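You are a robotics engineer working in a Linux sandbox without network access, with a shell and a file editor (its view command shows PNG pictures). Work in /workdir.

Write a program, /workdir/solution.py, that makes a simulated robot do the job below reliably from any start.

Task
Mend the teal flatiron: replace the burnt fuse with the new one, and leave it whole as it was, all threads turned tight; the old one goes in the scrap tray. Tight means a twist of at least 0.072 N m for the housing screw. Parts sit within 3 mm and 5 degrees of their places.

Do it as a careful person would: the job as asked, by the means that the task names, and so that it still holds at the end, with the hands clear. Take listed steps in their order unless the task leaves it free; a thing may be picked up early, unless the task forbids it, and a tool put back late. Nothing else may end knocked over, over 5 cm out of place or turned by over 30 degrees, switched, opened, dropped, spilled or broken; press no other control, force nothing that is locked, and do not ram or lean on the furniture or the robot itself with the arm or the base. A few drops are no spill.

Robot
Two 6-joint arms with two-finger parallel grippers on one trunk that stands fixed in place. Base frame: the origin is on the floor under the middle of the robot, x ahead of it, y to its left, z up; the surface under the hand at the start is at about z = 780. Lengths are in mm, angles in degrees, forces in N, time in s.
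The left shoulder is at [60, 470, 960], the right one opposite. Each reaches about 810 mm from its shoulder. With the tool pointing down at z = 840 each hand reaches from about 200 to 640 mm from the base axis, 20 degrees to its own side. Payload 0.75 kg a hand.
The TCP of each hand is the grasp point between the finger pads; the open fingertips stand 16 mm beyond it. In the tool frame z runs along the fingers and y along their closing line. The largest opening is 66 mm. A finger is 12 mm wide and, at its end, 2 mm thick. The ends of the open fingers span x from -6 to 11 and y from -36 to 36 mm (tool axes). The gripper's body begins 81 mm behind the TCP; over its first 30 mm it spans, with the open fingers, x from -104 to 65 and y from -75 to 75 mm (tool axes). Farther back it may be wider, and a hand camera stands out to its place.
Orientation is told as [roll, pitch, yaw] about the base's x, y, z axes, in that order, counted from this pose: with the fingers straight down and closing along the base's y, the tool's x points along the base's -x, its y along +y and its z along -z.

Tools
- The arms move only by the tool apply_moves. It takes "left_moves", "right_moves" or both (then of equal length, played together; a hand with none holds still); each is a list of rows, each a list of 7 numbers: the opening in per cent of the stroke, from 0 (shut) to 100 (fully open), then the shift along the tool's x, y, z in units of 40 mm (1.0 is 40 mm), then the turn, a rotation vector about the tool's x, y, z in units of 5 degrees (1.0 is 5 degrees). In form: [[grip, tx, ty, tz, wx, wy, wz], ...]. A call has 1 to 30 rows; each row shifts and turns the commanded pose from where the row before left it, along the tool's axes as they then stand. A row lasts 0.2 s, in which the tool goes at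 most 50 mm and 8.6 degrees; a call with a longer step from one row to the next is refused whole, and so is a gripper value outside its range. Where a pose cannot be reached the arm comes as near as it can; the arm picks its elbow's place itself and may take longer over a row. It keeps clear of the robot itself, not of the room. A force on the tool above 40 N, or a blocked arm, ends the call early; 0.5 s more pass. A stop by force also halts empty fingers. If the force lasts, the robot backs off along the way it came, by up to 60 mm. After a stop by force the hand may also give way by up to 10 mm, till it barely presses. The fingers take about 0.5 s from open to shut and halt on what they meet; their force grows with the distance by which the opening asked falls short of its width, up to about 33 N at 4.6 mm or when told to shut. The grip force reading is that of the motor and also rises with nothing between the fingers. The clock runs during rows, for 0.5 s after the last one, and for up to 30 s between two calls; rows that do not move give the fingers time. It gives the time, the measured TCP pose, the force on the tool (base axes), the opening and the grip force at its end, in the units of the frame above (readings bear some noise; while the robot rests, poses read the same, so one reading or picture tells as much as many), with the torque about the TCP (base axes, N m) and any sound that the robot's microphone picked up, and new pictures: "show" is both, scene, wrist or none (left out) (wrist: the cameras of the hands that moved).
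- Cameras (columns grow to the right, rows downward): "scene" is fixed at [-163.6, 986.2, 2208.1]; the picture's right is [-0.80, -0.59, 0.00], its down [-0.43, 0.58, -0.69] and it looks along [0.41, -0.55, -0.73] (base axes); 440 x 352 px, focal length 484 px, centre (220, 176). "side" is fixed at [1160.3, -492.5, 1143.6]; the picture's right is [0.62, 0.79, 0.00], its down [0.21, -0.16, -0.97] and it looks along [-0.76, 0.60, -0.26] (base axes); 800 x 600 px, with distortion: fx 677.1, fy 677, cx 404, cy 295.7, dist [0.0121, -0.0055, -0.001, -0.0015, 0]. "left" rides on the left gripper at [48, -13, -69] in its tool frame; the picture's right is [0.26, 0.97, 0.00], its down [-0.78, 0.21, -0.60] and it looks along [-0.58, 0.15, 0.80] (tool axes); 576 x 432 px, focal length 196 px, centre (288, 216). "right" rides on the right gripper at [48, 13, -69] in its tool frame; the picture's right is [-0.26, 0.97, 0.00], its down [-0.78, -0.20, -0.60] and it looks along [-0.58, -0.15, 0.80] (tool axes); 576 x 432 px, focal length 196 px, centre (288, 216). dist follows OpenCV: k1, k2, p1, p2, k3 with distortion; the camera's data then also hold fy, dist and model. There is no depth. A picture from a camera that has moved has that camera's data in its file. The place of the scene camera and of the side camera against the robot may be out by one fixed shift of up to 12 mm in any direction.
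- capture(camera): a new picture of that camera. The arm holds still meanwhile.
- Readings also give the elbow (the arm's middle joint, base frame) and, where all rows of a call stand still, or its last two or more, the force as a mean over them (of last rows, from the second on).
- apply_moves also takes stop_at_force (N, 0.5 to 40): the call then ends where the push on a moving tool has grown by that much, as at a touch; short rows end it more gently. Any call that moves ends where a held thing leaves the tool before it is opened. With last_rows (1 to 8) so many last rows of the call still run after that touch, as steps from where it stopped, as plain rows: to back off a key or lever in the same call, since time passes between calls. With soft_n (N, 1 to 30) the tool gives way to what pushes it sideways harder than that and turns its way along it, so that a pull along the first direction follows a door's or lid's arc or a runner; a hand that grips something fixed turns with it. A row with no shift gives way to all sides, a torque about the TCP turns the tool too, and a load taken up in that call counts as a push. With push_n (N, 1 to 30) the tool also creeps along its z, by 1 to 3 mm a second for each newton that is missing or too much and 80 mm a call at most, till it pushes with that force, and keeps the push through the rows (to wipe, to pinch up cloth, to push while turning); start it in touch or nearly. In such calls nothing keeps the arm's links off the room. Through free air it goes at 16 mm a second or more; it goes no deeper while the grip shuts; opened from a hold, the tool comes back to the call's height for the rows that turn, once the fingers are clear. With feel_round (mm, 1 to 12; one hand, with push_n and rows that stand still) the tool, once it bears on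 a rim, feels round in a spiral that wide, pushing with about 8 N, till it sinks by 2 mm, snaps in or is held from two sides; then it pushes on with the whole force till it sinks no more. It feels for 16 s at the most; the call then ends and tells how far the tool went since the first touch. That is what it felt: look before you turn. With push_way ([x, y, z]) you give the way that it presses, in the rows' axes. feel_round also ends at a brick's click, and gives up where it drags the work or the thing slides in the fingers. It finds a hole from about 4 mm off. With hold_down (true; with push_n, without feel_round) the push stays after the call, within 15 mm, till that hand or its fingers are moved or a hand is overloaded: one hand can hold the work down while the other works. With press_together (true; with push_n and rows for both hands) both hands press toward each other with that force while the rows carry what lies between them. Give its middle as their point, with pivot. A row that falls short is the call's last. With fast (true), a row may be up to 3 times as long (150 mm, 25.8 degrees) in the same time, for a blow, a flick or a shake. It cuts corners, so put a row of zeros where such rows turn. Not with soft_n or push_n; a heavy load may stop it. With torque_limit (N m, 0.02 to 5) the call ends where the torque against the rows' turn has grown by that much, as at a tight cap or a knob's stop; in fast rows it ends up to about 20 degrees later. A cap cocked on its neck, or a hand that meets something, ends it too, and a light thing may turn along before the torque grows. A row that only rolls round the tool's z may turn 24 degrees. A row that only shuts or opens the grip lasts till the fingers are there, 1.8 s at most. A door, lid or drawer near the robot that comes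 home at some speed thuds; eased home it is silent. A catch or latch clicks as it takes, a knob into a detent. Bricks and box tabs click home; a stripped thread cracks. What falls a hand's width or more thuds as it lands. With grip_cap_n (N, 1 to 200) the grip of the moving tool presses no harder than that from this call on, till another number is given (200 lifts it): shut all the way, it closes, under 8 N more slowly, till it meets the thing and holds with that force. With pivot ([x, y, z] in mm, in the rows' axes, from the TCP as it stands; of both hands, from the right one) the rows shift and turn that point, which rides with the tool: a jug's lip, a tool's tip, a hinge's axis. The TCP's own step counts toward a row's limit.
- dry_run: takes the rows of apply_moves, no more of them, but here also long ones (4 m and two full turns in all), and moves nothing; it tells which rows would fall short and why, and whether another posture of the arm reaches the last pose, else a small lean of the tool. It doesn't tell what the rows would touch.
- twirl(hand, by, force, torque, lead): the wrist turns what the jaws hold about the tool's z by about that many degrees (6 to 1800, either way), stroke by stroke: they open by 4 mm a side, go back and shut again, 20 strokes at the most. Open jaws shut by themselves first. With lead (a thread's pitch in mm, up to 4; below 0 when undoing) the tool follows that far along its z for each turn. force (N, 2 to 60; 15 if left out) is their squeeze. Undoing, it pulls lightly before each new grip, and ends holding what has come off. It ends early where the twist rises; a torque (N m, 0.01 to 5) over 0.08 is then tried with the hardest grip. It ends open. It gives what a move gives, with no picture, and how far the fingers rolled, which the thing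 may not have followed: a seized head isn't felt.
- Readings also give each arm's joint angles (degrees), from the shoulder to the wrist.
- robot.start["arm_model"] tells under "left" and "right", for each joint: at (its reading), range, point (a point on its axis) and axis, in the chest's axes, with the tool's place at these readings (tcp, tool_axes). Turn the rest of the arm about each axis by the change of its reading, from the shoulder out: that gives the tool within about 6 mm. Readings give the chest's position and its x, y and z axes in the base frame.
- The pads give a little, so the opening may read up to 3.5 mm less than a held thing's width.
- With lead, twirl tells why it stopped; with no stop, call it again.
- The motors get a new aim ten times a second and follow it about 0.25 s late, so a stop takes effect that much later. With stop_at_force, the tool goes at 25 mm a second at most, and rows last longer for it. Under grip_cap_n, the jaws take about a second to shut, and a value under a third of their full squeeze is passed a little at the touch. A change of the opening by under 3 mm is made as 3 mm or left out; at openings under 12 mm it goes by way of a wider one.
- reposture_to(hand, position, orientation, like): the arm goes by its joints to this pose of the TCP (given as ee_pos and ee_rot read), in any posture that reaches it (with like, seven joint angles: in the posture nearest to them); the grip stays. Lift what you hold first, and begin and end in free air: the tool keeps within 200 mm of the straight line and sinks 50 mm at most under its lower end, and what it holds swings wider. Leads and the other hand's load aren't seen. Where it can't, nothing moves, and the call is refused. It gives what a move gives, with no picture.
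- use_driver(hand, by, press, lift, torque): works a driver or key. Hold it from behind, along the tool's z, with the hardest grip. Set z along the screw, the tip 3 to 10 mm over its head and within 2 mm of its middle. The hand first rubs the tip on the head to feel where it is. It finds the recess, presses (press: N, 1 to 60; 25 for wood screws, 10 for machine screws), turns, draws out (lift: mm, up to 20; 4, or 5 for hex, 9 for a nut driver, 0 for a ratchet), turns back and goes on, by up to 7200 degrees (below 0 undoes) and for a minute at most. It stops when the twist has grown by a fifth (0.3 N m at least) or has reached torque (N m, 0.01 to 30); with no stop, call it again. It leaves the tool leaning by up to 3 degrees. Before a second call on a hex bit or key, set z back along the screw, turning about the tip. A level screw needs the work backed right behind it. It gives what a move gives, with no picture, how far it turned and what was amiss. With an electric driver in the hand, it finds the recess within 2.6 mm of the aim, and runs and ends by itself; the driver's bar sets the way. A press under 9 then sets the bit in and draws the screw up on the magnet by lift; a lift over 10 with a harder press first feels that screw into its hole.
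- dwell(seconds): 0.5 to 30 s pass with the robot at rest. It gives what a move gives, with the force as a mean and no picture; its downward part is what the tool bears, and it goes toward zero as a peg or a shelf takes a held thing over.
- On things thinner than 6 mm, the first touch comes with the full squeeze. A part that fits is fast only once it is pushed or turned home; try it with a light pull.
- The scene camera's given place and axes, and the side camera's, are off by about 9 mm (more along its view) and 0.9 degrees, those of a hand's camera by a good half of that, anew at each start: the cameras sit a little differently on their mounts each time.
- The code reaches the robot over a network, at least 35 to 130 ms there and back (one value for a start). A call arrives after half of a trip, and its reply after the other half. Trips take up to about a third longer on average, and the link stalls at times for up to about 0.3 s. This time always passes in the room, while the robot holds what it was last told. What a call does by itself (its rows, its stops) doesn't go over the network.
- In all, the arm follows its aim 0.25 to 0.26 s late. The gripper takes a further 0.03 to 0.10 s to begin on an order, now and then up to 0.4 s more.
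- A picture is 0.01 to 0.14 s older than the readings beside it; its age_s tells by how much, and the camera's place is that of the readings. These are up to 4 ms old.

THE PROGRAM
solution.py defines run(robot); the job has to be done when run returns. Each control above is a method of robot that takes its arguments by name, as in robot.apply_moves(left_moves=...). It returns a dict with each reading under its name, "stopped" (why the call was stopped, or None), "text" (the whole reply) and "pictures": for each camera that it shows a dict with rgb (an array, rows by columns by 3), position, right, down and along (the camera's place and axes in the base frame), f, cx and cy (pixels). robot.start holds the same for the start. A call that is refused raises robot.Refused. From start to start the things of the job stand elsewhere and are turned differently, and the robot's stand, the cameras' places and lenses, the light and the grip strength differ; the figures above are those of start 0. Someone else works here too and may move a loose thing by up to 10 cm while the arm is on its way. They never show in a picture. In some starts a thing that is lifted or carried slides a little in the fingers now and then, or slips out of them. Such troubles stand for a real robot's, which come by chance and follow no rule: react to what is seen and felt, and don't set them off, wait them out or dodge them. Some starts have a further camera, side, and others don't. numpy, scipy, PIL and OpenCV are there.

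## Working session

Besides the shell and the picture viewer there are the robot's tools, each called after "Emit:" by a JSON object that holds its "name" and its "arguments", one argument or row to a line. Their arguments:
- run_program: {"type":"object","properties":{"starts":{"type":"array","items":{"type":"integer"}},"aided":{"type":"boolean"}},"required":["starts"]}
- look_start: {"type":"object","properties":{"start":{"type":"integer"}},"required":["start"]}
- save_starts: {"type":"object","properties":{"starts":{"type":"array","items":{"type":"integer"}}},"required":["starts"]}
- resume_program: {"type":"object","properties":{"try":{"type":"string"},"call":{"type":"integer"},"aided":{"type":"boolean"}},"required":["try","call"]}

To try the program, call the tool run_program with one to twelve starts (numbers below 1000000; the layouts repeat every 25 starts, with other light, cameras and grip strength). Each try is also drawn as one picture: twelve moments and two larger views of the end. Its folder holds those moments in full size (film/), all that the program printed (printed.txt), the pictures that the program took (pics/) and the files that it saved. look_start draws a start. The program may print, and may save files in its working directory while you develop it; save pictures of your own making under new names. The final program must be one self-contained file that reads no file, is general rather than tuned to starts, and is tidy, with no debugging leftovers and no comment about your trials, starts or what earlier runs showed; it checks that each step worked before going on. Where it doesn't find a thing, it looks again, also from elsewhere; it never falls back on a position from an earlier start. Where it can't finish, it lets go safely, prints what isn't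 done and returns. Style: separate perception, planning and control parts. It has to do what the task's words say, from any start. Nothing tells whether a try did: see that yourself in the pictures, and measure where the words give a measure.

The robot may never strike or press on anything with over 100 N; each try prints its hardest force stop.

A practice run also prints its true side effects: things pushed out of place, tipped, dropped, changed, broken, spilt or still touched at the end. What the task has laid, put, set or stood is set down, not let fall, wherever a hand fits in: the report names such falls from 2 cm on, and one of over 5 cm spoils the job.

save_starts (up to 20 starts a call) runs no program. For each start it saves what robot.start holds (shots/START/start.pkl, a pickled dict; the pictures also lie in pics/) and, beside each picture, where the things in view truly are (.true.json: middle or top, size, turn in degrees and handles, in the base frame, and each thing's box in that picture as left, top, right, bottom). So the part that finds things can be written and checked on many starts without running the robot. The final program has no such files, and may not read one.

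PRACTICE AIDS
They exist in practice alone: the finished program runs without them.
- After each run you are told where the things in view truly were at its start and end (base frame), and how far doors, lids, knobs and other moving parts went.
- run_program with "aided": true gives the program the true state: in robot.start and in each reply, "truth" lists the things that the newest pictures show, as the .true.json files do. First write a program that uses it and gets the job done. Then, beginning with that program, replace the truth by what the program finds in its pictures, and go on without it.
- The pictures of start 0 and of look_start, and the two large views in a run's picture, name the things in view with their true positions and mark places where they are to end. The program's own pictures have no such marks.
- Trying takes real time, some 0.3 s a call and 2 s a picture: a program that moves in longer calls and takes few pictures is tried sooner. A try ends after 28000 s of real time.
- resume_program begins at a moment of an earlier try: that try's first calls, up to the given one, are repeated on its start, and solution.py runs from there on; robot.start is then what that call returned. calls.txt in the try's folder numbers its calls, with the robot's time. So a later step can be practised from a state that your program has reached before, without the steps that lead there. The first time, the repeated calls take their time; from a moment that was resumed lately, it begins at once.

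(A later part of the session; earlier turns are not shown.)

```bash
cd /workdir && cat src/c_vision.py
```

```text
EDGE_TRUST = 0.5
UNSEEN = 0.12


def tone(rgb):
    return np.log(np.asarray(rgb, np.float32) + 10)


def likeness(tones, wanted):
    """How well colours agree, from 0 to 1. Light and shade count less than hue."""
    gap = tones - wanted
    level = gap.mean(-1)
    allowed = 0.07 + 0.3 * np.linalg.norm(wanted - wanted.mean(-1, keepdims=True), axis=-1)
    hue = np.sum((gap - level[..., None]) ** 2, axis=-1) / allowed ** 2
    return 1 / (1 + hue + (level / 0.45) ** 2)


class Thing:
    """Shapes that move as one, and where they are."""

    def __init__(self, shapes, pose, name=""):
        self.shapes, self.pose, self.name = list(shapes), pose, name

    @property
    def solids(self):
        return [solid for shape in self.shapes for solid in shape.solids]

    @property
    def corners(self):
        return np.vstack([shape.corners for shape in self.shapes])

    @property
    def middle(self):
        corners = self.corners
        return (corners.min(0) + corners.max(0)) / 2

    @property
    def foot(self):
        """The height, in its own frame, of what it stands on."""
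        return self.shapes[0].corners[:, 2].min()

    @property
    def place(self):
        return apply(self.pose, self.middle)

    @property
    def size(self):
        return np.linalg.norm(np.ptp(self.corners, axis=0))

    @property
    def fewest_edges(self):
        """How many edge points have to be in view to tell it from something else."""
        return 0.4 * self.size

    @property
    def headings(self):
        """The turns at which to try it in a search: half a circle if both its ends look alike."""
        return range(0, 180 if self.shapes[0] in (NEW_FUSE, BURNT_FUSE, TRAY) else 360, 12)

    def at(self, pose):
        return Thing(self.shapes, pose)


def fingers_of(tool, gap):
    return [Thing([FINGER], tool @ np.diag([1.0, side, 1.0, 1.0]) @ frame((0, gap / 2, 0))) for side in (1, -1)]


def cast(origin, rays, things):
    """Follows unit rays to what they hit first: its distance, its colour, the light on it, the thing's index."""
    count = len(rays)
    depth, colour, light, owner = np.full(count, np.inf), np.zeros((count, 3)), np.ones(count), np.full(count, -1)
    for index, thing in enumerate(things):
        eye, ways = apply(inverse(thing.pose), origin), rays @ thing.pose[:3, :3]
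        for solid in thing.solids:
            toward = solid.middle - eye
            near = np.flatnonzero(toward @ toward - (ways @ toward) ** 2 < solid.radius ** 2)
            slope = ways[near] @ solid.planes[:, :3].T
            reach = -(solid.planes[:, :3] @ eye + solid.planes[:, 3]) / np.where(slope == 0, 1e-12, slope)
            entries = np.where(slope < 0, reach, -np.inf)
            entry = entries.max(1)
            hit = (entry > 0) & (entry < np.where(slope >= 0, reach, np.inf).min(1)) & (entry < depth[near])
            near = near[hit]
            depth[near], colour[near], owner[near] = entry[hit], solid.colour, index
            light[near] = 0.7 + 0.3 * solid.planes[entries[hit].argmax(1), :3] @ thing.pose[2, :3]
    return depth, colour, light, owner


class View:
    """What a hand's camera sees at given joint readings and opening."""

    def __init__(self, picture, calibration, q, gap):
        self.rgb = picture["rgb"]
        self.f, self.centre = picture["f"], np.array([picture["cx"], picture["cy"]])
        self.size = np.array(self.rgb.shape[1::-1])
        self.calibration, self.q, self.gap = calibration, q, gap
        self.refresh()

    def refresh(self):
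        self.camera, self.tool = self.calibration.camera(self.q), self.calibration.tool(self.q)
        self.eye = self.camera[:3, 3]
        self.fingers = fingers_of(self.tool, self.gap)

    def project(self, points, camera=None):
        camera = self.camera if camera is None else camera
        local = (points - camera[:3, 3]) @ camera[:3, :3]
        return local[..., :2] / np.maximum(local[..., 2:], 1e-3) * self.f + self.centre

    def rays(self, pixels):
        return unit(np.c_[(pixels - self.centre) / self.f, np.ones(len(pixels))]) @ self.camera[:3, :3].T

    def inside(self, pixels, margin=4):
        return ((pixels > margin) & (pixels < self.size - margin)).all(-1)

    def colours(self, pixels):
        grid = (pixels - 0.5).astype(np.float32).reshape(len(pixels), -1, 2)
        found = cv2.remap(self.rgb, grid, None, cv2.INTER_LINEAR, borderMode=cv2.BORDER_REPLICATE)
        return found.reshape(*pixels.shape[:-1], 3)

    def pixel_grid(self, step):
        return np.mgrid[step / 2:self.size[0]:step, step / 2:self.size[1]:step].reshape(2, -1).T

    def develop(self, gains):
        """Smooths the grain and applies colour gains."""
        self.rgb = cv2.GaussianBlur(self.rgb.astype(np.float32), (0, 0), 0.6) * np.float32(gains)

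    def balance(self, board, others):
        """Takes the camera's colour cast and exposure out, going by the bare board. Returns the gains."""
        pixels = self.pixel_grid(10)
        bare = cast(self.eye, self.rays(pixels), [board] + others + self.fingers)[3] == 0
        if bare.sum() >= 25:
            gains = np.array(WOOD) / np.maximum(np.median(self.colours(pixels[bare]), axis=0), 1)
            if np.ptp(np.log(gains)) < 0.45 and abs(np.log(gains.mean())) < 0.8:
                self.rgb = self.rgb * np.float32(gains)
                return gains
        return np.ones(3)


class Outline:
    """The edge points of a thing that a view should show, and where it does show them."""

    def __init__(self, view, thing, others):
        self.view = view
        eye = np.r_[apply(inverse(thing.pose), view.eye), 1]
        facing = np.vstack([shape.sides @ eye for shape in thing.shapes]) > 0
        sharp = np.concatenate([shape.sharp for shape in thing.shapes])
        crisp = np.concatenate([shape.crisp for shape in thing.shapes])
        index = np.flatnonzero(crisp & ((facing[:, 0] != facing[:, 1]) | (facing.all(1) & sharp)))
        points = np.vstack([shape.points for shape in thing.shapes])[index]
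        tangents = np.vstack([shape.tangents for shape in thing.shapes])[index]
        places = apply(thing.pose, points)
        pixels = view.project(places)
        along = view.project(apply(thing.pose, points + 0.1 * tangents)) - pixels
        normals = unit(along)[:, ::-1] * (1, -1)
        distance = np.linalg.norm(places - view.eye, axis=1)
        keep = np.flatnonzero(view.inside(pixels) & (np.linalg.norm(along, axis=1) * distance > 0.03 * view.f))
        scene = [thing] + others
        keep = keep[cast(view.eye, view.rays(pixels[keep]), scene)[0] > distance[keep] - 0.8]
        keep = keep[np.unique(np.c_[pixels[keep] // 3, np.abs(normals[keep, 0]) > 0.7], axis=0, return_index=True)[1]]
        probes = (pixels[keep, None] + normals[keep, None] * np.array([[-1.5], [1.5], [-4], [4]])).reshape(-1, 2)
        depth, colour, light, owner = cast(view.eye, view.rays(probes), scene)
        hidden = ((owner > 0) & (depth < np.repeat(distance[keep], 4) - 3)).reshape(-1, 4).any(1)
        known, wanted = (owner >= 0).reshape(-1, 4), tone(colour * light[:, None]).reshape(-1, 4, 3)
        clear = ~hidden & (np.linalg.norm(wanted[:, 0] - wanted[:, 1], axis=1) > 0.15)
        keep, known, wanted = keep[clear], known[clear], wanted[clear]
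        self.points, self.normals, self.pixels = points[keep], normals[keep], pixels[keep]
        self.known, self.wanted = known[:, :2], wanted[:, :2]
        crowded = (np.linalg.norm(wanted[:, :2] - wanted[:, 2:], axis=2) > 0.5).any(1)
        self.worth = np.where(crowded, 0.35, 1.0)
        self.weights = np.zeros(len(keep))

    def search(self, reach):
        """Looks across each edge, so many pixels either way, for a step between the colours that belong there."""
        if not len(self.points):
            return self
        steps = np.arange(-reach - 3, reach + 4)
        line = self.pixels[:, None] + self.normals[:, None] * steps[:, None]
        along = self.normals[:, None, ::-1] * (1, -1)
        profile = sum(self.view.colours(line + along * k) for k in (-1, 0, 1)) / 3
        slope = np.linalg.norm(profile[:, 2:] - profile[:, :-2], axis=2)[:, 1:-1]
        before, at, after = slope[:, :-2], slope[:, 1:-1], slope[:, 2:]
        tones = tone(profile)
        sides = tones[:, 1:-5], tones[:, 5:-1]
        change = sides[1] - sides[0]
        strength = np.linalg.norm(change, axis=2)
        score = np.minimum(strength / 0.25, 1) * (strength > 0.06) * (at >= before) * (at > after)
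        for k in (0, 1):
            fits = likeness(sides[k], self.wanted[:, None, k])
            score *= np.where(self.known[:, k, None], 0.2 + 0.8 * fits, 0.7) ** 0.7
        agreement = np.sum(unit(change) * unit(self.wanted[:, 1] - self.wanted[:, 0])[:, None], axis=2)
        score *= np.where(self.known.all(1)[:, None], np.clip(0.55 + 0.6 * agreement, 0.15, 1), 1)
        best = np.arange(len(score)), (score * np.sqrt(at) * np.exp(-(steps[3:-3] / (reach + 1)) ** 2)).argmax(1)
        fine = 0.5 * (after[best] - before[best]) / np.maximum(2 * at[best] - before[best] - after[best], 1e-3)
        self.pixels = self.pixels + self.normals * (steps[3:-3][best[1]] + np.clip(fine, -0.5, 0.5))[:, None]
        self.weights = np.minimum(score[best] / 0.35, 1) * self.worth
        return self

    def misses(self, pose, camera=None):
        """Pixels by which the edges found lie off those of the thing at a pose."""
        return np.sum((self.view.project(apply(pose, self.points), camera) - self.pixels) * self.normals, axis=1)

    def doubt(self, thing, spread):
        """How unsure the thing's pose would remain if all these edges were found."""
        covariance = robust_fit(lambda change: self.misses(moved(thing.pose, thing.middle, change)),
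                                self.worth, np.zeros(6), np.array(spread, float), 1, rounds=1)[1]
        return np.sqrt(np.diag(covariance))


def robust_fit(misses, weights, values, spread, scale, rounds=3):
    """Values, expected within their spread of zero, that make most of the misses small; and their covariance."""
    now = misses(values)
    jacobian = np.column_stack([(misses(values + step) - now) / 0.01 for step in np.diag(spread) * 0.01])
    for _ in range(rounds):
        trust = weights / (1 + (now / scale) ** 2) ** 2 * EDGE_TRUST
        system = jacobian.T @ (jacobian * trust[:, None]) + np.eye(len(values))
        values = values - spread * np.linalg.solve(system, jacobian.T @ (now * trust) + values / spread)
        now = misses(values)
    return values, np.linalg.inv(system) * np.outer(spread, spread)


def moved(pose, pivot, change):
    """A pose after a shift and a turn about a pivot, all in its own axes."""
    return pose @ frame(pivot + change[:3], turn(change[3:])) @ frame(-pivot)


class Sighting:
    """A thing's pose as fitted to its edges in some views, and how well they bear it out."""

    def __init__(self, views, thing, others, spread, reaches=(8, 5, 3, 2), pivot=None):
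        pivot = thing.middle if pivot is None else pivot
        change, self.pose = np.zeros(6), thing.pose
        for reach in reaches:
            self.outlines = [Outline(view, thing.at(self.pose), others + view.fingers).search(reach) for view in views]
            weights = np.concatenate([outline.weights for outline in self.outlines])
            change, covariance = robust_fit(lambda c: self.misses(moved(thing.pose, pivot, c)), weights, change,
                                            np.array(spread, float), 0.6 * reach)
            self.pose = moved(thing.pose, pivot, change)
        self.count = len(weights)
        worth = sum(outline.worth.sum() for outline in self.outlines)
        self.quality = float(np.sum(weights * (np.abs(self.misses(self.pose)) < 1.2)) / (worth + 4))
        self.doubt = np.sqrt(np.diag(covariance))

    def misses(self, pose):
        return np.concatenate([outline.misses(pose) for outline in self.outlines])


def patches(eye, thing, board):
    """Spots on a thing and on the board round it, as seen from a point, and their colours."""
    middle, radius = thing.place, thing.size * 0.6
    across = np.linalg.svd((middle - eye)[None])[2][1:]
    rays = unit(middle - eye + np.mgrid[-1:1:26j, -1:1:26j].reshape(2, -1).T @ across * radius)
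    depth, colour, _, owner = cast(eye, rays, [thing])
    own = owner == 0
    round_it = ndimage.binary_dilation(own.reshape(26, 26), iterations=2).ravel() & ~own & (rays[:, 2] < -0.1)
    depth[round_it], colour[round_it] = (board.pose[2, 3] - eye[2]) / rays[round_it, 2], WOOD
    used = own | round_it
    return eye + rays[used] * depth[used, None], colour[used]


def candidates(views, thing, board, screens, radius, turns, count=4):
    """The poses within a radius and a set of turns at which a thing's colours fit the views best."""
    size, middle = thing.size, thing.place
    step = np.clip(size / 20, 3, 10)
    axis = np.arange(-(radius // step), radius // step + 1) * step
    shifts = np.stack(np.meshgrid(axis, axis, [0], indexing="ij"), -1).reshape(-1, 3)
    poses = [frame(middle, turn([0, 0, angle])) @ frame(-middle) @ thing.pose for angle in turns]
    scores = np.zeros((len(poses), len(shifts)))
    for view in views:
        covered = cast(view.eye, view.rays(view.pixel_grid(4)), screens + view.fingers)[3] >= 0
        shown = np.kron(~covered.reshape(view.size // 4).T, np.ones((4, 4), bool))
        tones = tone(view.rgb)
        fits = {colour: likeness(tones, tone(np.array(colour) * 0.9)) ** 2
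                for colour in {solid.colour for solid in thing.solids} | {WOOD}}
        maps = {colour: np.float32(np.where(shown, fit / (sum(fits.values()) + 0.06), UNSEEN))
                for colour, fit in fits.items()}
        moves = np.float32(shifts @ view.camera[:3, :3])[:, None]
        for score, pose in zip(scores, poses):
            places, colours = patches(view.eye, thing.at(pose), board)
            kinds, kind, counts = np.unique(colours, axis=0, return_inverse=True, return_counts=True)
            for index, colour in enumerate(map(tuple, kinds)):
                local = np.float32(apply(inverse(view.camera), places[kind.ravel() == index])) + moves
                pixels = local[..., :2] / np.maximum(local[..., 2:], 1) * np.float32(view.f) + np.float32(view.centre)
                found = np.concatenate([cv2.remap(maps[colour], part, None, cv2.INTER_NEAREST, borderValue=UNSEEN)
                                        for part in np.array_split(pixels, len(pixels) // 30000 + 1)])
                score += np.log(found.mean(1) + 0.02) * np.sqrt(counts[index]) / np.sqrt(counts).sum()
    scores = np.exp(scores / len(views))
    found = []
    for _ in range(count):
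        k, i = np.unravel_index(scores.argmax(), scores.shape)
        if scores[k, i] > 1.5 * UNSEEN:
            found.append((scores[k, i], shifted(poses[k], shifts[i])))
        scores[np.ix_(np.abs(wrap(np.array(turns) - turns[k])) < 35,
                      np.linalg.norm(shifts - shifts[i], axis=1) < size / 4)] = -1
    return found


def calibrate(calibration, outlines, finger_outlines, things, spreads, scale):
    """Fits an arm's calibration, and the poses of some things, to edges found in its views.

    outlines holds one list of Outlines for each thing; finger_outlines holds (Outline, which finger).
    """
    count = len(calibration.SPREAD)
    views = {id(outline.view): outline.view for group in outlines for outline in group}

    def poses(values):
        return [moved(thing.pose, thing.middle, change) for thing, change in zip(things, values[count:].reshape(-1, 6))]

    def misses(values):
        cameras = {key: calibration.camera(view.q, values[:count]) for key, view in views.items()}
        mount = calibration.camera_in_tool(values[:count])
        return np.concatenate(
            [outline.misses(pose, cameras[id(outline.view)])
             for group, pose in zip(outlines, poses(values)) for outline in group]
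            + [outline.misses(fingers_of(np.eye(4), outline.view.gap)[k].pose, mount) for outline, k in finger_outlines])

    weights = np.concatenate([outline.weights * 0.3 for group in outlines for outline in group]
                             + [outline.weights * 0.3 for outline, _ in finger_outlines])
    values = robust_fit(misses, weights, np.r_[calibration.values, np.zeros(6 * len(things))],
                        np.r_[calibration.SPREAD, np.ravel(spreads)], scale)[0]
    calibration.values = values[:count]
    for thing, pose in zip(things, poses(values)):
        thing.pose = pose
    for view in views.values():
        view.refresh()


class BoardMap:
    """Which cells of the job board were last seen bare."""

    CELL = 5.0

    def __init__(self, board):
        self.board = board
        low, high = board.corners.min(0), board.corners.max(0)
        self.cells = np.moveaxis(np.mgrid[low[0] + 2:high[0]:self.CELL, low[1] + 2:high[1]:self.CELL, 0:1], 0, -1)[:, :, 0]
        self.bare = np.zeros(self.cells.shape[:2], bool)

    def update(self, view, things):
        places = apply(self.board.pose, self.cells.reshape(-1, 3))
        pixels, rays = view.project(places), unit(places - view.eye)
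        seen = view.inside(pixels) & (rays[:, 2] < -0.4) & (np.linalg.norm(places - view.eye, axis=1) < 620)
        seen[seen] = cast(view.eye, rays[seen], things + view.fingers)[3] < 0
        seen = ndimage.binary_erosion(seen.reshape(self.bare.shape), border_value=1)
        gap = tone(view.colours(pixels.reshape(*seen.shape, 2))) - tone(WOOD)
        level = gap.mean(-1)
        bare = (np.linalg.norm(gap - level[..., None], axis=-1) < 0.085) & (level > -0.5) & (level < 0.2)
        self.bare[seen & bare] = True
        self.bare[seen & ~bare & (rays[:, 2].reshape(seen.shape) < -0.75)] = False

    def covered(self, thing, margin):
        """The cells under a thing, and those within a margin of it."""
        corners = apply(inverse(self.board.pose) @ thing.pose, thing.corners)[:, :2]
        sides = ConvexHull(corners).equations
        return (self.cells[..., :2] @ sides[:, :2].T + sides[:, 2]).max(-1) < margin


class Bench:
    """What is known of the things at the bench, kept up to date from views."""

    LYING = (4, 4, 1.0, 0.4, 0.4, 3)
    UNSURE = (8, 8, 10, 4, 4, 6)

    def __init__(self, iron):
        self.iron = iron
        self.board = Thing([BOARD], iron.pose)
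        self.map = BoardMap(self.board)
        self.loose = []

    def others(self, *left_out):
        return [thing for thing in [self.iron] + self.loose if thing not in left_out]

    def laid(self, thing, place, yaw, on=None):
        """The pose of a thing that stands on the board, or at a height, with its middle over a place."""
        height = self.board.pose[2, 3] if on is None else on
        return frame((place[0], place[1], height), turn([0, 0, yaw])) @ frame(-np.r_[thing.middle[:2], thing.foot])

    def ground(self, thing):
        """The height of what a thing stands on: the board, or the floor of the tray."""
        in_tray = any(TRAY in other.shapes and np.linalg.norm(other.place - thing.place) < 40
                      for other in self.others(thing))
        return self.board.pose[2, 3] + TRAY_FLOOR * in_tray

    def sighting(self, thing, views, spread, pose=None, **options):
        return Sighting(views, thing if pose is None else thing.at(pose), self.others(thing) + [self.board],
                        spread, **options)

    def confirm(self, thing, views, spread=LYING):
        """Corrects a thing's pose if the views show it about where it was."""
        level = self.laid(thing, thing.place, heading(thing.pose), self.ground(thing))
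        seen = self.sighting(thing, views, spread, level)
        if seen.quality < 0.5:
            return False
        thing.pose = seen.pose
        return True

    def seek(self, thing, views, radius, turns=range(0, 360, 12), spread=LYING, screens=()):
        """Searches the views for a thing that may have been shifted and turned."""
        best, best_pose = 0, None
        for score, pose in candidates(views, thing, self.board, list(screens), radius, turns):
            pose = self.sighting(thing, views, np.multiply(spread, (2, 2, 1, 1, 1, 3)), pose).pose
            seen = self.sighting(thing, views, spread, pose, reaches=(4, 2, 2))
            if seen.quality > 0.55 and seen.count >= thing.fewest_edges and seen.quality + score > best:
                best, best_pose = seen.quality + score, seen.pose
        if best_pose is not None:
            thing.pose = best_pose
        return best_pose is not None
```

```bash
cd /workdir && cat src/d_plan.py
```

```text
PAD_X, TIP_Z = 3.4, 16.7
TIP_CORNERS = box((-1.5, 8.4), (0,), (TIP_Z,))
FARTHEST = 596.0

# Where the pads go on a part: the point between them, how far past the TCP that lies, the headings
# that the tool's x may take, the width read when it is held and the opening to come with.
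Hold = namedtuple("Hold", "touch depth headings width opening")
Grip = namedtuple("Grip", "arm pose hold lean rotation")
Move = namedtuple("Move", "grip pose")
Stance = namedtuple("Stance", "arm end lean toward swing")


class Part(Thing):
    """A part of the iron, and how it is handled.

    way_out: the shifts by which it leaves its seat. mouth: the height over the seat at which it first
    meets its guides. snap: the push that takes it home. turns: the turns at which it fits.
    """

    def __init__(self, name, shapes, holds, way_out, mouth, snap=0, turns=(0,)):
        super().__init__(shapes, np.eye(4), name)
        self.holds, self.way_out = holds, np.array(way_out, float)
        self.mouth, self.snap, self.turns = mouth, snap, turns

    def seats(self, iron_pose):
        return [moved(iron_pose, self.middle, np.array([0, 0, 0, 0, 0, angle])) for angle in self.turns]


def iron_parts():
    fuse_holds = [Hold((FUSE_X, 0, 20.5), 13, (0, 180), 35.0, 48), Hold((FUSE_X, 0, 20.5), 13, (90, -90), 11.5, 27)]
    parts = [
        Part("heel rest", [HEEL], [Hold((np.mean(HEEL_FACES), 0, 96), 2, (90, -90), 13.5, 27)],
             [(0, 0, 25), (-12, 0, 40), (-20, 0, 66)], 20, snap=21),
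        Part("housing", [HOUSING], [Hold((-17, 0, 123), 0, (0, 180), 29.5, 46)], [(0, 0, 54)], 42),
        Part("tank", [TANK], [Hold((-18, side * 32, 51.5), 10.5, (0, 180), 32.5, 45) for side in (1, -1)],
             [(0, 0, 40)], 15),
        Part("skirt", [SKIRT], [Hold((-18, 0, 38.5), 10.5, (0, 180), 27.3, 42)], [(0, 0, 62)], 32),
        Part("burnt fuse", [BURNT_FUSE], fuse_holds, [(0, 0, 30)], 3, turns=(0, 180)),
        Part("new fuse", [NEW_FUSE], fuse_holds, [(0, 0, 30)], 3, snap=17, turns=(0, 180)),
        Part("needle", [NEEDLE], [Hold((NEEDLE_X, 0, 74), 10, (0, 30, -30), 21.5, 36)], [(0, 0, 25)], 3, snap=16)]
    return {part.name: part for part in parts}


def aimed(point, distance, lean, toward, roll=0.0):
    """The tool pointing at a point from a distance; it leans toward a heading, which its x takes too."""
    rotation = turn([0, 0, toward + 180]) @ TOOL_DOWN @ turn([0, -lean, 0]) @ turn([0, 0, roll])
    return frame(point, rotation) @ frame((0, 0, -distance))


def hand_of(tool, gap):
    return fingers_of(tool, gap) + [Thing([PALM], tool)]


def clearance(movers, obstacles, enough=40.0):
    """The least distance between two sets of things, below zero where they overlap."""
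    least = enough
    for mover, obstacle in itertools.product(movers, obstacles):
        for one, other in ((mover, obstacle), (obstacle, mover)):
            points = apply(inverse(other.pose) @ one.pose, np.vstack([shape.skin for shape in one.shapes]))
            for shape in other.shapes:
                close = points[((points > shape.low - enough) & (points < shape.high + enough)).all(1)]
                for solid in shape.solids if len(close) else ():
                    least = min(least, (close @ solid.planes[:, :3].T + solid.planes[:, 3]).max(1).min())
    return least


def reachable(arm, pose, farthest=FARTHEST):
    if not 230 < arm.calibration.stretch(pose) <= farthest:
        return False
    q = arm.calibration.joints(pose)
    return bool((q > arm.chain.low + 7).all() and (q < arm.chain.high - 7).all() and q[4] > 12)


def within_reach(arm, pose):
    """A pose drawn toward the shoulder as far as the arm needs."""
    inward = unit((arm.chain.shoulder - pose[:3, 3]) * (1, 1, 0))
    for _ in range(100):
        if arm.calibration.stretch(pose) <= FARTHEST:
            break
        pose = shifted(pose, 4 * inward)
    return pose


def bearing(arm, point):
    """The heading from a point to the arm's shoulder."""
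    way = arm.chain.shoulder - point
    return np.degrees(np.arctan2(way[1], way[0]))


def rest_pose(arm):
    return aimed(arm.chain.shoulder * (1, 1.05, 1) + (250, 0, 120), 0, 0, 180)


def stance_pose(stance, iron_pose, height, roll):
    """The tool with its fingertips a height over the deck, round a screw's head.

    The head lies next to the axis of the roll, or the strokes would drag the iron. A leaning tool is
    turned so that the corner of the fingertips at that axis is the low one.
    """
    tool = aimed((0, 0, 0), 0, stance.lean, stance.toward, 180 * (stance.lean > 8))
    spot = apply(tool, (1.0, 0, TIP_Z - 1.5))
    shift = SCREWS[stance.end] - spot[0], -spot[1], DECK + height - apply(tool, TIP_CORNERS)[:, 2].min()
    return iron_pose @ shifted(tool, shift) @ frame(rotation=turn([0, 0, roll]))


class Planner:
    """Chooses arms, grips, places and ways from what is known of the bench."""

    LEANS = (0, 8, 14, 20, 26, 32, -10, -20, 38, 45)
    STANCES = (0, 3, 6, 12, 16, 18, 20, 23, 27, 31, 35)
    LIFT = np.array([[0.0, 0.0, 50.0]])

    def __init__(self, bench, arms):
        self.bench, self.arms = bench, arms

    def obstacles(self, *left_out):
        return self.bench.others(*left_out) + [Thing([BACKDROP], self.bench.board.pose)]

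    def overhead(self, *left_out):
        """What a travelling hand keeps clear of."""
        return self.obstacles(*left_out) + [Thing([ODDS_AND_ENDS], self.bench.board.pose)]

    def nearest_first(self, point):
        return sorted(self.arms, key=lambda arm: np.linalg.norm(point - arm.chain.shoulder))

    # Ways and viewpoints

    def route(self, arm, goal, held=None, grip_pose=None):
        """Joint angles along a clear way to a pose, or None."""
        obstacles, start = self.overhead(held), arm.pose

        def room(q):
            tool = arm.calibration.tool(q)
            load = [held.at(tool @ inverse(grip_pose))] if held else []
            free = clearance(hand_of(tool, max(arm.gap, arm.opening)) + load, obstacles, 22 + arm.doubt)
            return free - arm.doubt, tool[:3, 3]

        def straight(a, b):
            count = int(np.linalg.norm(offset(a, b)) / 22) + 1
            return [arm.calibration.joints(blend(a, b, (k + 1) / count)) for k in range(count)]

        def swung(a, b):
            first, last = arm.calibration.joints(a), arm.calibration.joints(b)
            count = int(max(np.abs(last - first).max() / 7, np.abs(last - first)[:3].max() / 3)) + 1
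            return list(np.linspace(first, last, count + 1)[1:])

        ends = [room(arm.q), room(arm.calibration.joints(goal))]
        levels = [0, *(max(start[2, 3], goal[2, 3]) + np.array([0, 25, 50, 80, 120, 170]))]
        for (widening, most), inward, level in itertools.product(((0.15, 20), (0, 20), (0, 5)), (0, 60, 130), levels):
            over = [within_reach(arm, raised(pose, level - pose[2, 3])) if level else pose for pose in (start, goal)]
            middle = arm.calibration.tool(np.mean([arm.calibration.joints(pose) for pose in over], axis=0))
            middle = shifted(middle, inward * unit((arm.chain.shoulder - middle[:3, 3]) * (1, 1, 0)))
            path = (straight(start, over[0]) + swung(over[0], middle) + swung(middle, over[1]) + straight(over[1], goal))
            if all(free >= min([most] + [end - 1.5 + widening * np.linalg.norm(place - at) for end, at in ends])
                   for free, place in map(room, path)):
                return path
        return None

    def overview(self, arm, point, distances=(240, 180, 300), turned=0):
        """A pose from which the arm's camera sees the surroundings of a point, or None."""
        for lean, distance in itertools.product((0, 15, 30, 45), distances):
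            pose = aimed(point, distance, lean, bearing(arm, point) + turned)
            if reachable(arm, pose, 585) and clearance(hand_of(pose, 66), self.overhead()) > 30:
                return pose
        return None

    def shown(self, arm, thing, pose, opening):
        """The outline of a thing as the arm's camera would see it from a pose."""
        view = View(arm.picture, arm.calibration, arm.calibration.joints(pose), opening)
        return Outline(view, thing, self.bench.others(thing) + [self.bench.board] + view.fingers)

    def close_ups(self, thing, at_work):
        """Arms and poses for a close look at a thing, those that show most of it first."""
        options = []
        for arm, turned in itertools.product(self.arms, (0, 70, -70)):
            pose = self.overview(arm, thing.place, (70 + thing.size / 2, 170, 240), turned)
            if pose is not None:
                worth = self.shown(arm, thing, pose, arm.STROKE).worth.sum()
                options.append((worth * (1.5 if arm in at_work else 1), arm, pose))
        return [option[1:] for option in sorted(options, key=lambda option: -option[0])]

    def lookouts(self, wanted, radius, at_work):
        """Overviews, each the one that shows most of the board's cells that are still wanted, with its aim."""
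        board, options = self.bench.board, []
        places = apply(board.pose, self.bench.map.cells[::4, ::4].reshape(-1, 3))
        for x, y, turned, arm in itertools.product(range(-330, 331, 110), (-150, -50, 50), (0, 70, -70), self.arms):
            point = apply(board.pose, (x, y, 0))
            pose = self.overview(arm, point, turned=turned)
            if pose is not None:
                view = View(arm.picture, arm.calibration, arm.calibration.joints(pose), arm.STROKE)
                rays = unit(places - view.eye)
                shown = view.inside(view.project(places), 25) & (np.abs(places - point) < radius - 15).all(1)
                shown &= cast(view.eye, rays, self.bench.others() + view.fingers)[3] < 0
                options.append((arm, pose, point, shown * rays[:, 2] ** 2))
        weights = wanted(places)
        while options:
            gains = [shown @ weights * (1.5 if arm in at_work else 1) for arm, _, _, shown in options]
            arm, pose, point, shown = options.pop(int(np.argmax(gains)))
            weights = weights * (1 - 0.95 * np.sqrt(shown))
            yield arm, pose, point

    def vantage(self, arm, thing, tool, opening):
        """Of some poses over a working pose, the one whose picture will tell a thing's place best."""
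        best = None
        for rise in (45, 80, 120, 170):
            pose = within_reach(arm, raised(tool, rise))
            if reachable(arm, pose) and clearance(hand_of(pose, opening), self.obstacles()) > 4:
                outline = self.shown(arm, thing, pose, opening)
                doubt = outline.doubt(thing, Bench.LYING)
                cost = doubt[0] + doubt[1] + np.radians(doubt[5]) * thing.size / 3 + 0.002 * rise
                cost += len(outline.points) < thing.fewest_edges
                if best is None or cost < best[0]:
                    best = cost, pose

    def calibration_poses(self, arm, count):
        """Views of the iron that between them tell the most of the arm's errors, in a short round."""
        calibration, options = arm.calibration, []
        steps = np.diag(calibration.SPREAD) * 0.01
        for x, distance, lean, aside, roll in itertools.product((-70, 50), (150, 240), (0, 20, 38), (-50, 0, 50),
                                                                (-85, 0, 85)):
            point = apply(self.bench.iron.pose, (x, 0, 55))
            pose = aimed(point, distance, lean, bearing(arm, point) + aside, roll)
            if reachable(arm, pose, 585) and clearance(hand_of(pose, 66), self.overhead(), 45) >= 45:
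                q = calibration.joints(pose)
                change = [offset(calibration.camera(q), calibration.camera(q, calibration.values + s)) for s in steps]
                options.append((pose, q, np.transpose(change) / 0.01 / np.array([[1.0]] * 3 + [[0.3]] * 3)))
        covariance, chosen = np.eye(len(steps)), []
        while options and len(chosen) < count:
            gains = [np.linalg.slogdet(np.eye(6) + change @ covariance @ change.T)[1] for _, _, change in options]
            chosen.append(options.pop(int(np.argmax(gains))))
            covariance = np.linalg.inv(np.linalg.inv(covariance) + chosen[-1][2].T @ chosen[-1][2])
        poses, q = [], arm.q
        while chosen:
            pose, q, _ = chosen.pop(int(np.argmin([np.abs(option[1] - q).max() for option in chosen])))
            poses.append(pose)
        return poses

    # Grips

    def can_hold(self, grip, part, pose, way, obstacles):
        """Whether the arm can hold a part by a grip where it lies, and along the shifts of a way."""
        tool = pose @ grip.pose
        if not all(reachable(grip.arm, shifted(tool, shift)) for shift in list(way[::-1]) + [np.zeros(3)]):
            return False
        *fingers, palm = hand_of(tool, grip.hold.opening)
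        return (clearance(fingers, obstacles, 5) > -1 and clearance([palm], obstacles + [part.at(pose)], 10) > 5
                and apply(tool, PALM.corners)[:, 2].min() > self.bench.board.pose[2, 3] + 38)

    def way_out(self, part):
        return part.way_out @ self.bench.iron.pose[:3, :3].T

    def grips(self, part, pose, way, obstacles):
        """The grips that serve for a part at a pose, the most upright first."""
        arms = self.nearest_first(apply(pose, part.middle))
        for hold, lean, arm in itertools.product(part.holds, self.LEANS, arms):
            for toward in hold.headings:
                tool = aimed(hold.touch, hold.depth, lean, toward) @ frame((-PAD_X, 0, 0))
                grip = Grip(arm, tool, hold, lean, tool[:3, :3])
                if self.can_hold(grip, part, pose, way, obstacles):
                    yield grip

    def without(self, part):
        """The obstacles to handling a part: all but itself and what sits on it in the iron."""
        iron, shapes = self.bench.iron, self.bench.iron.shapes
        below = shapes[:shapes.index(part.shapes[0])] if part.shapes[0] in shapes else shapes
        return [Thing(below, iron.pose)] + self.obstacles(iron, part)

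    def first_grips(self, part):
        """The grips by which a part can be taken from where it is now."""
        seated = part not in self.bench.loose
        pose, way = (self.bench.iron.pose, self.way_out(part)) if seated else (part.pose, self.LIFT)
        grips = list(self.grips(part, pose, way, self.without(part)))
        return sorted(grips, key=lambda grip: self.LEANS.index(grip.lean) + 2.5 * (grip.hold.width < 12))

    def stance(self, end):
        """How to stand over a screw: as upright as reach and the handle allow, with the widest swing."""
        iron = self.bench.iron
        outward = 0 if end == "nose" else 180
        obstacles = self.obstacles(iron) + [Thing([HANDLE, NEEDLE], iron.pose)]
        options = itertools.product(self.STANCES, (22.5, 18, 14),
                                    (0, 12, -12, 22, -22, 32, -32, 40, -40, 50, -50))
        for lean, swing, aside in sorted(options, key=lambda o: o[0] - 0.9 * o[1] + 0.05 * abs(o[2])):
            for arm in self.nearest_first(apply(iron.pose, (SCREWS[end], 0, 0))):
                stance = Stance(arm, end, lean, outward + aside, min(swing, 30 - 0.4 * lean))
                poses = [stance_pose(stance, iron.pose, 0, side * stance.swing) for side in (1, -1)]
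                if all(reachable(arm, raised(pose, 20)) and clearance(hand_of(pose, 14), obstacles, 10) > 4.3
                       for pose in poses):
                    return stance
        return None

    # Places

    def spots(self, part, taken, margin=11):
        """Poses at which a part can stand on the bare board, the snuggest first."""
        chart = self.bench.map
        free = chart.bare.copy()
        for thing in taken:
            free &= ~chart.covered(thing, 3)
        centre = np.array(free.shape) // 2
        origin = apply(self.bench.board.pose, chart.cells[tuple(centre)])
        found, overhang = [], max(0.2 * (part.size - 225), -15)
        for yaw in heading(self.bench.board.pose) + np.arange(0, 360, 30):
            thing = part.at(self.bench.laid(part, origin, yaw))

            def count(cells, width, beyond):
                stamp = chart.covered(thing, width).astype(np.float32)
                padded = np.pad(cells.astype(np.float32), np.c_[centre, free.shape - centre - 1], constant_values=beyond)
                return cv2.matchTemplate(padded, stamp, cv2.TM_CCORR)

            fits = (count(~free, margin, 0) < 0.5) & (count(free & False, -overhang, 1) < 0.5)
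            room = count(free, 50, 0)
            found += [(room[i, j], yaw, apply(self.bench.board.pose, chart.cells[i, j]))
                      for i, j in 2 * np.argwhere(fits[::2, ::2])]
        return [self.bench.laid(part, place, yaw) for _, yaw, place in sorted(found, key=lambda spot: spot[0])]

    def parking(self, parts, later=()):
        """A grip and a spot for the first of some parts, such that the others find room too; or None."""
        jobs = [(part, self.first_grips(part)) for part in parts]
        hands = [thing for part in list(parts) + list(later) for grip in self.first_grips(part)[:1]
                 for thing in hand_of((part if part in self.bench.loose else self.bench.iron).pose @ grip.pose, 50)]
        order = sorted(range(len(jobs)), key=lambda k: -jobs[k][0].size)
        budget = [60]

        def arrange(moves, parked, used):
            if len(moves) == len(jobs):
                return moves
            part, grips = jobs[order[len(moves)]]
            budget[0] -= 1
            spots = self.spots(part, self.bench.others(part) + parked)
            obstacles = self.obstacles(part) + parked
            for grip in grips[:8]:
                tried = []
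                for pose in spots:
                    if budget[0] < 0 or len(tried) == 3:
                        break
                    if (all(np.linalg.norm(offset(pose, other)) > 45 for other in tried)
                            and self.can_hold(grip, part, pose, self.LIFT, obstacles)
                            and clearance(used, [part.at(pose)], 20) > 12):
                        tried.append(pose)
                        plan = arrange(moves + [Move(grip, pose)], parked + [part.at(pose)],
                                       used + hand_of(pose @ grip.pose, 50))
                        if plan:
                            return plan
            return None

        plan = arrange([], [], hands)
        if plan is None and len(parts) > 1:
            return self.parking(parts[:-1], later)
        return plan and plan[order.index(0)]

    def carry(self, part, goals, way):
        """The move that takes a part to one of some goals, or else to where another grip can take it on."""
        obstacles, grips = self.without(part), self.first_grips(part)
        for grip, goal in itertools.product(grips, goals):
            if self.can_hold(grip, part, goal, way, obstacles):
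                return Move(grip, goal), True
        onward = sorted((grip for goal in goals[::max(len(goals) // 4, 1)]
                         for grip in self.grips(part, goal, way, obstacles)),
                        key=lambda grip: self.LEANS.index(grip.lean) + 2.5 * (grip.hold.width < 12))
        spots = self.spots(part, self.bench.others(part), 22)[::-1]
        obstacles = self.obstacles(part)
        for most in (2, 6, 40):
            for pose in spots:
                if any(self.can_hold(grip, part, pose, self.LIFT, obstacles) for grip in onward[:most]):
                    for grip in grips[:most]:
                        if self.can_hold(grip, part, pose, self.LIFT, obstacles):
                            return Move(grip, pose), False
        return None, False
```

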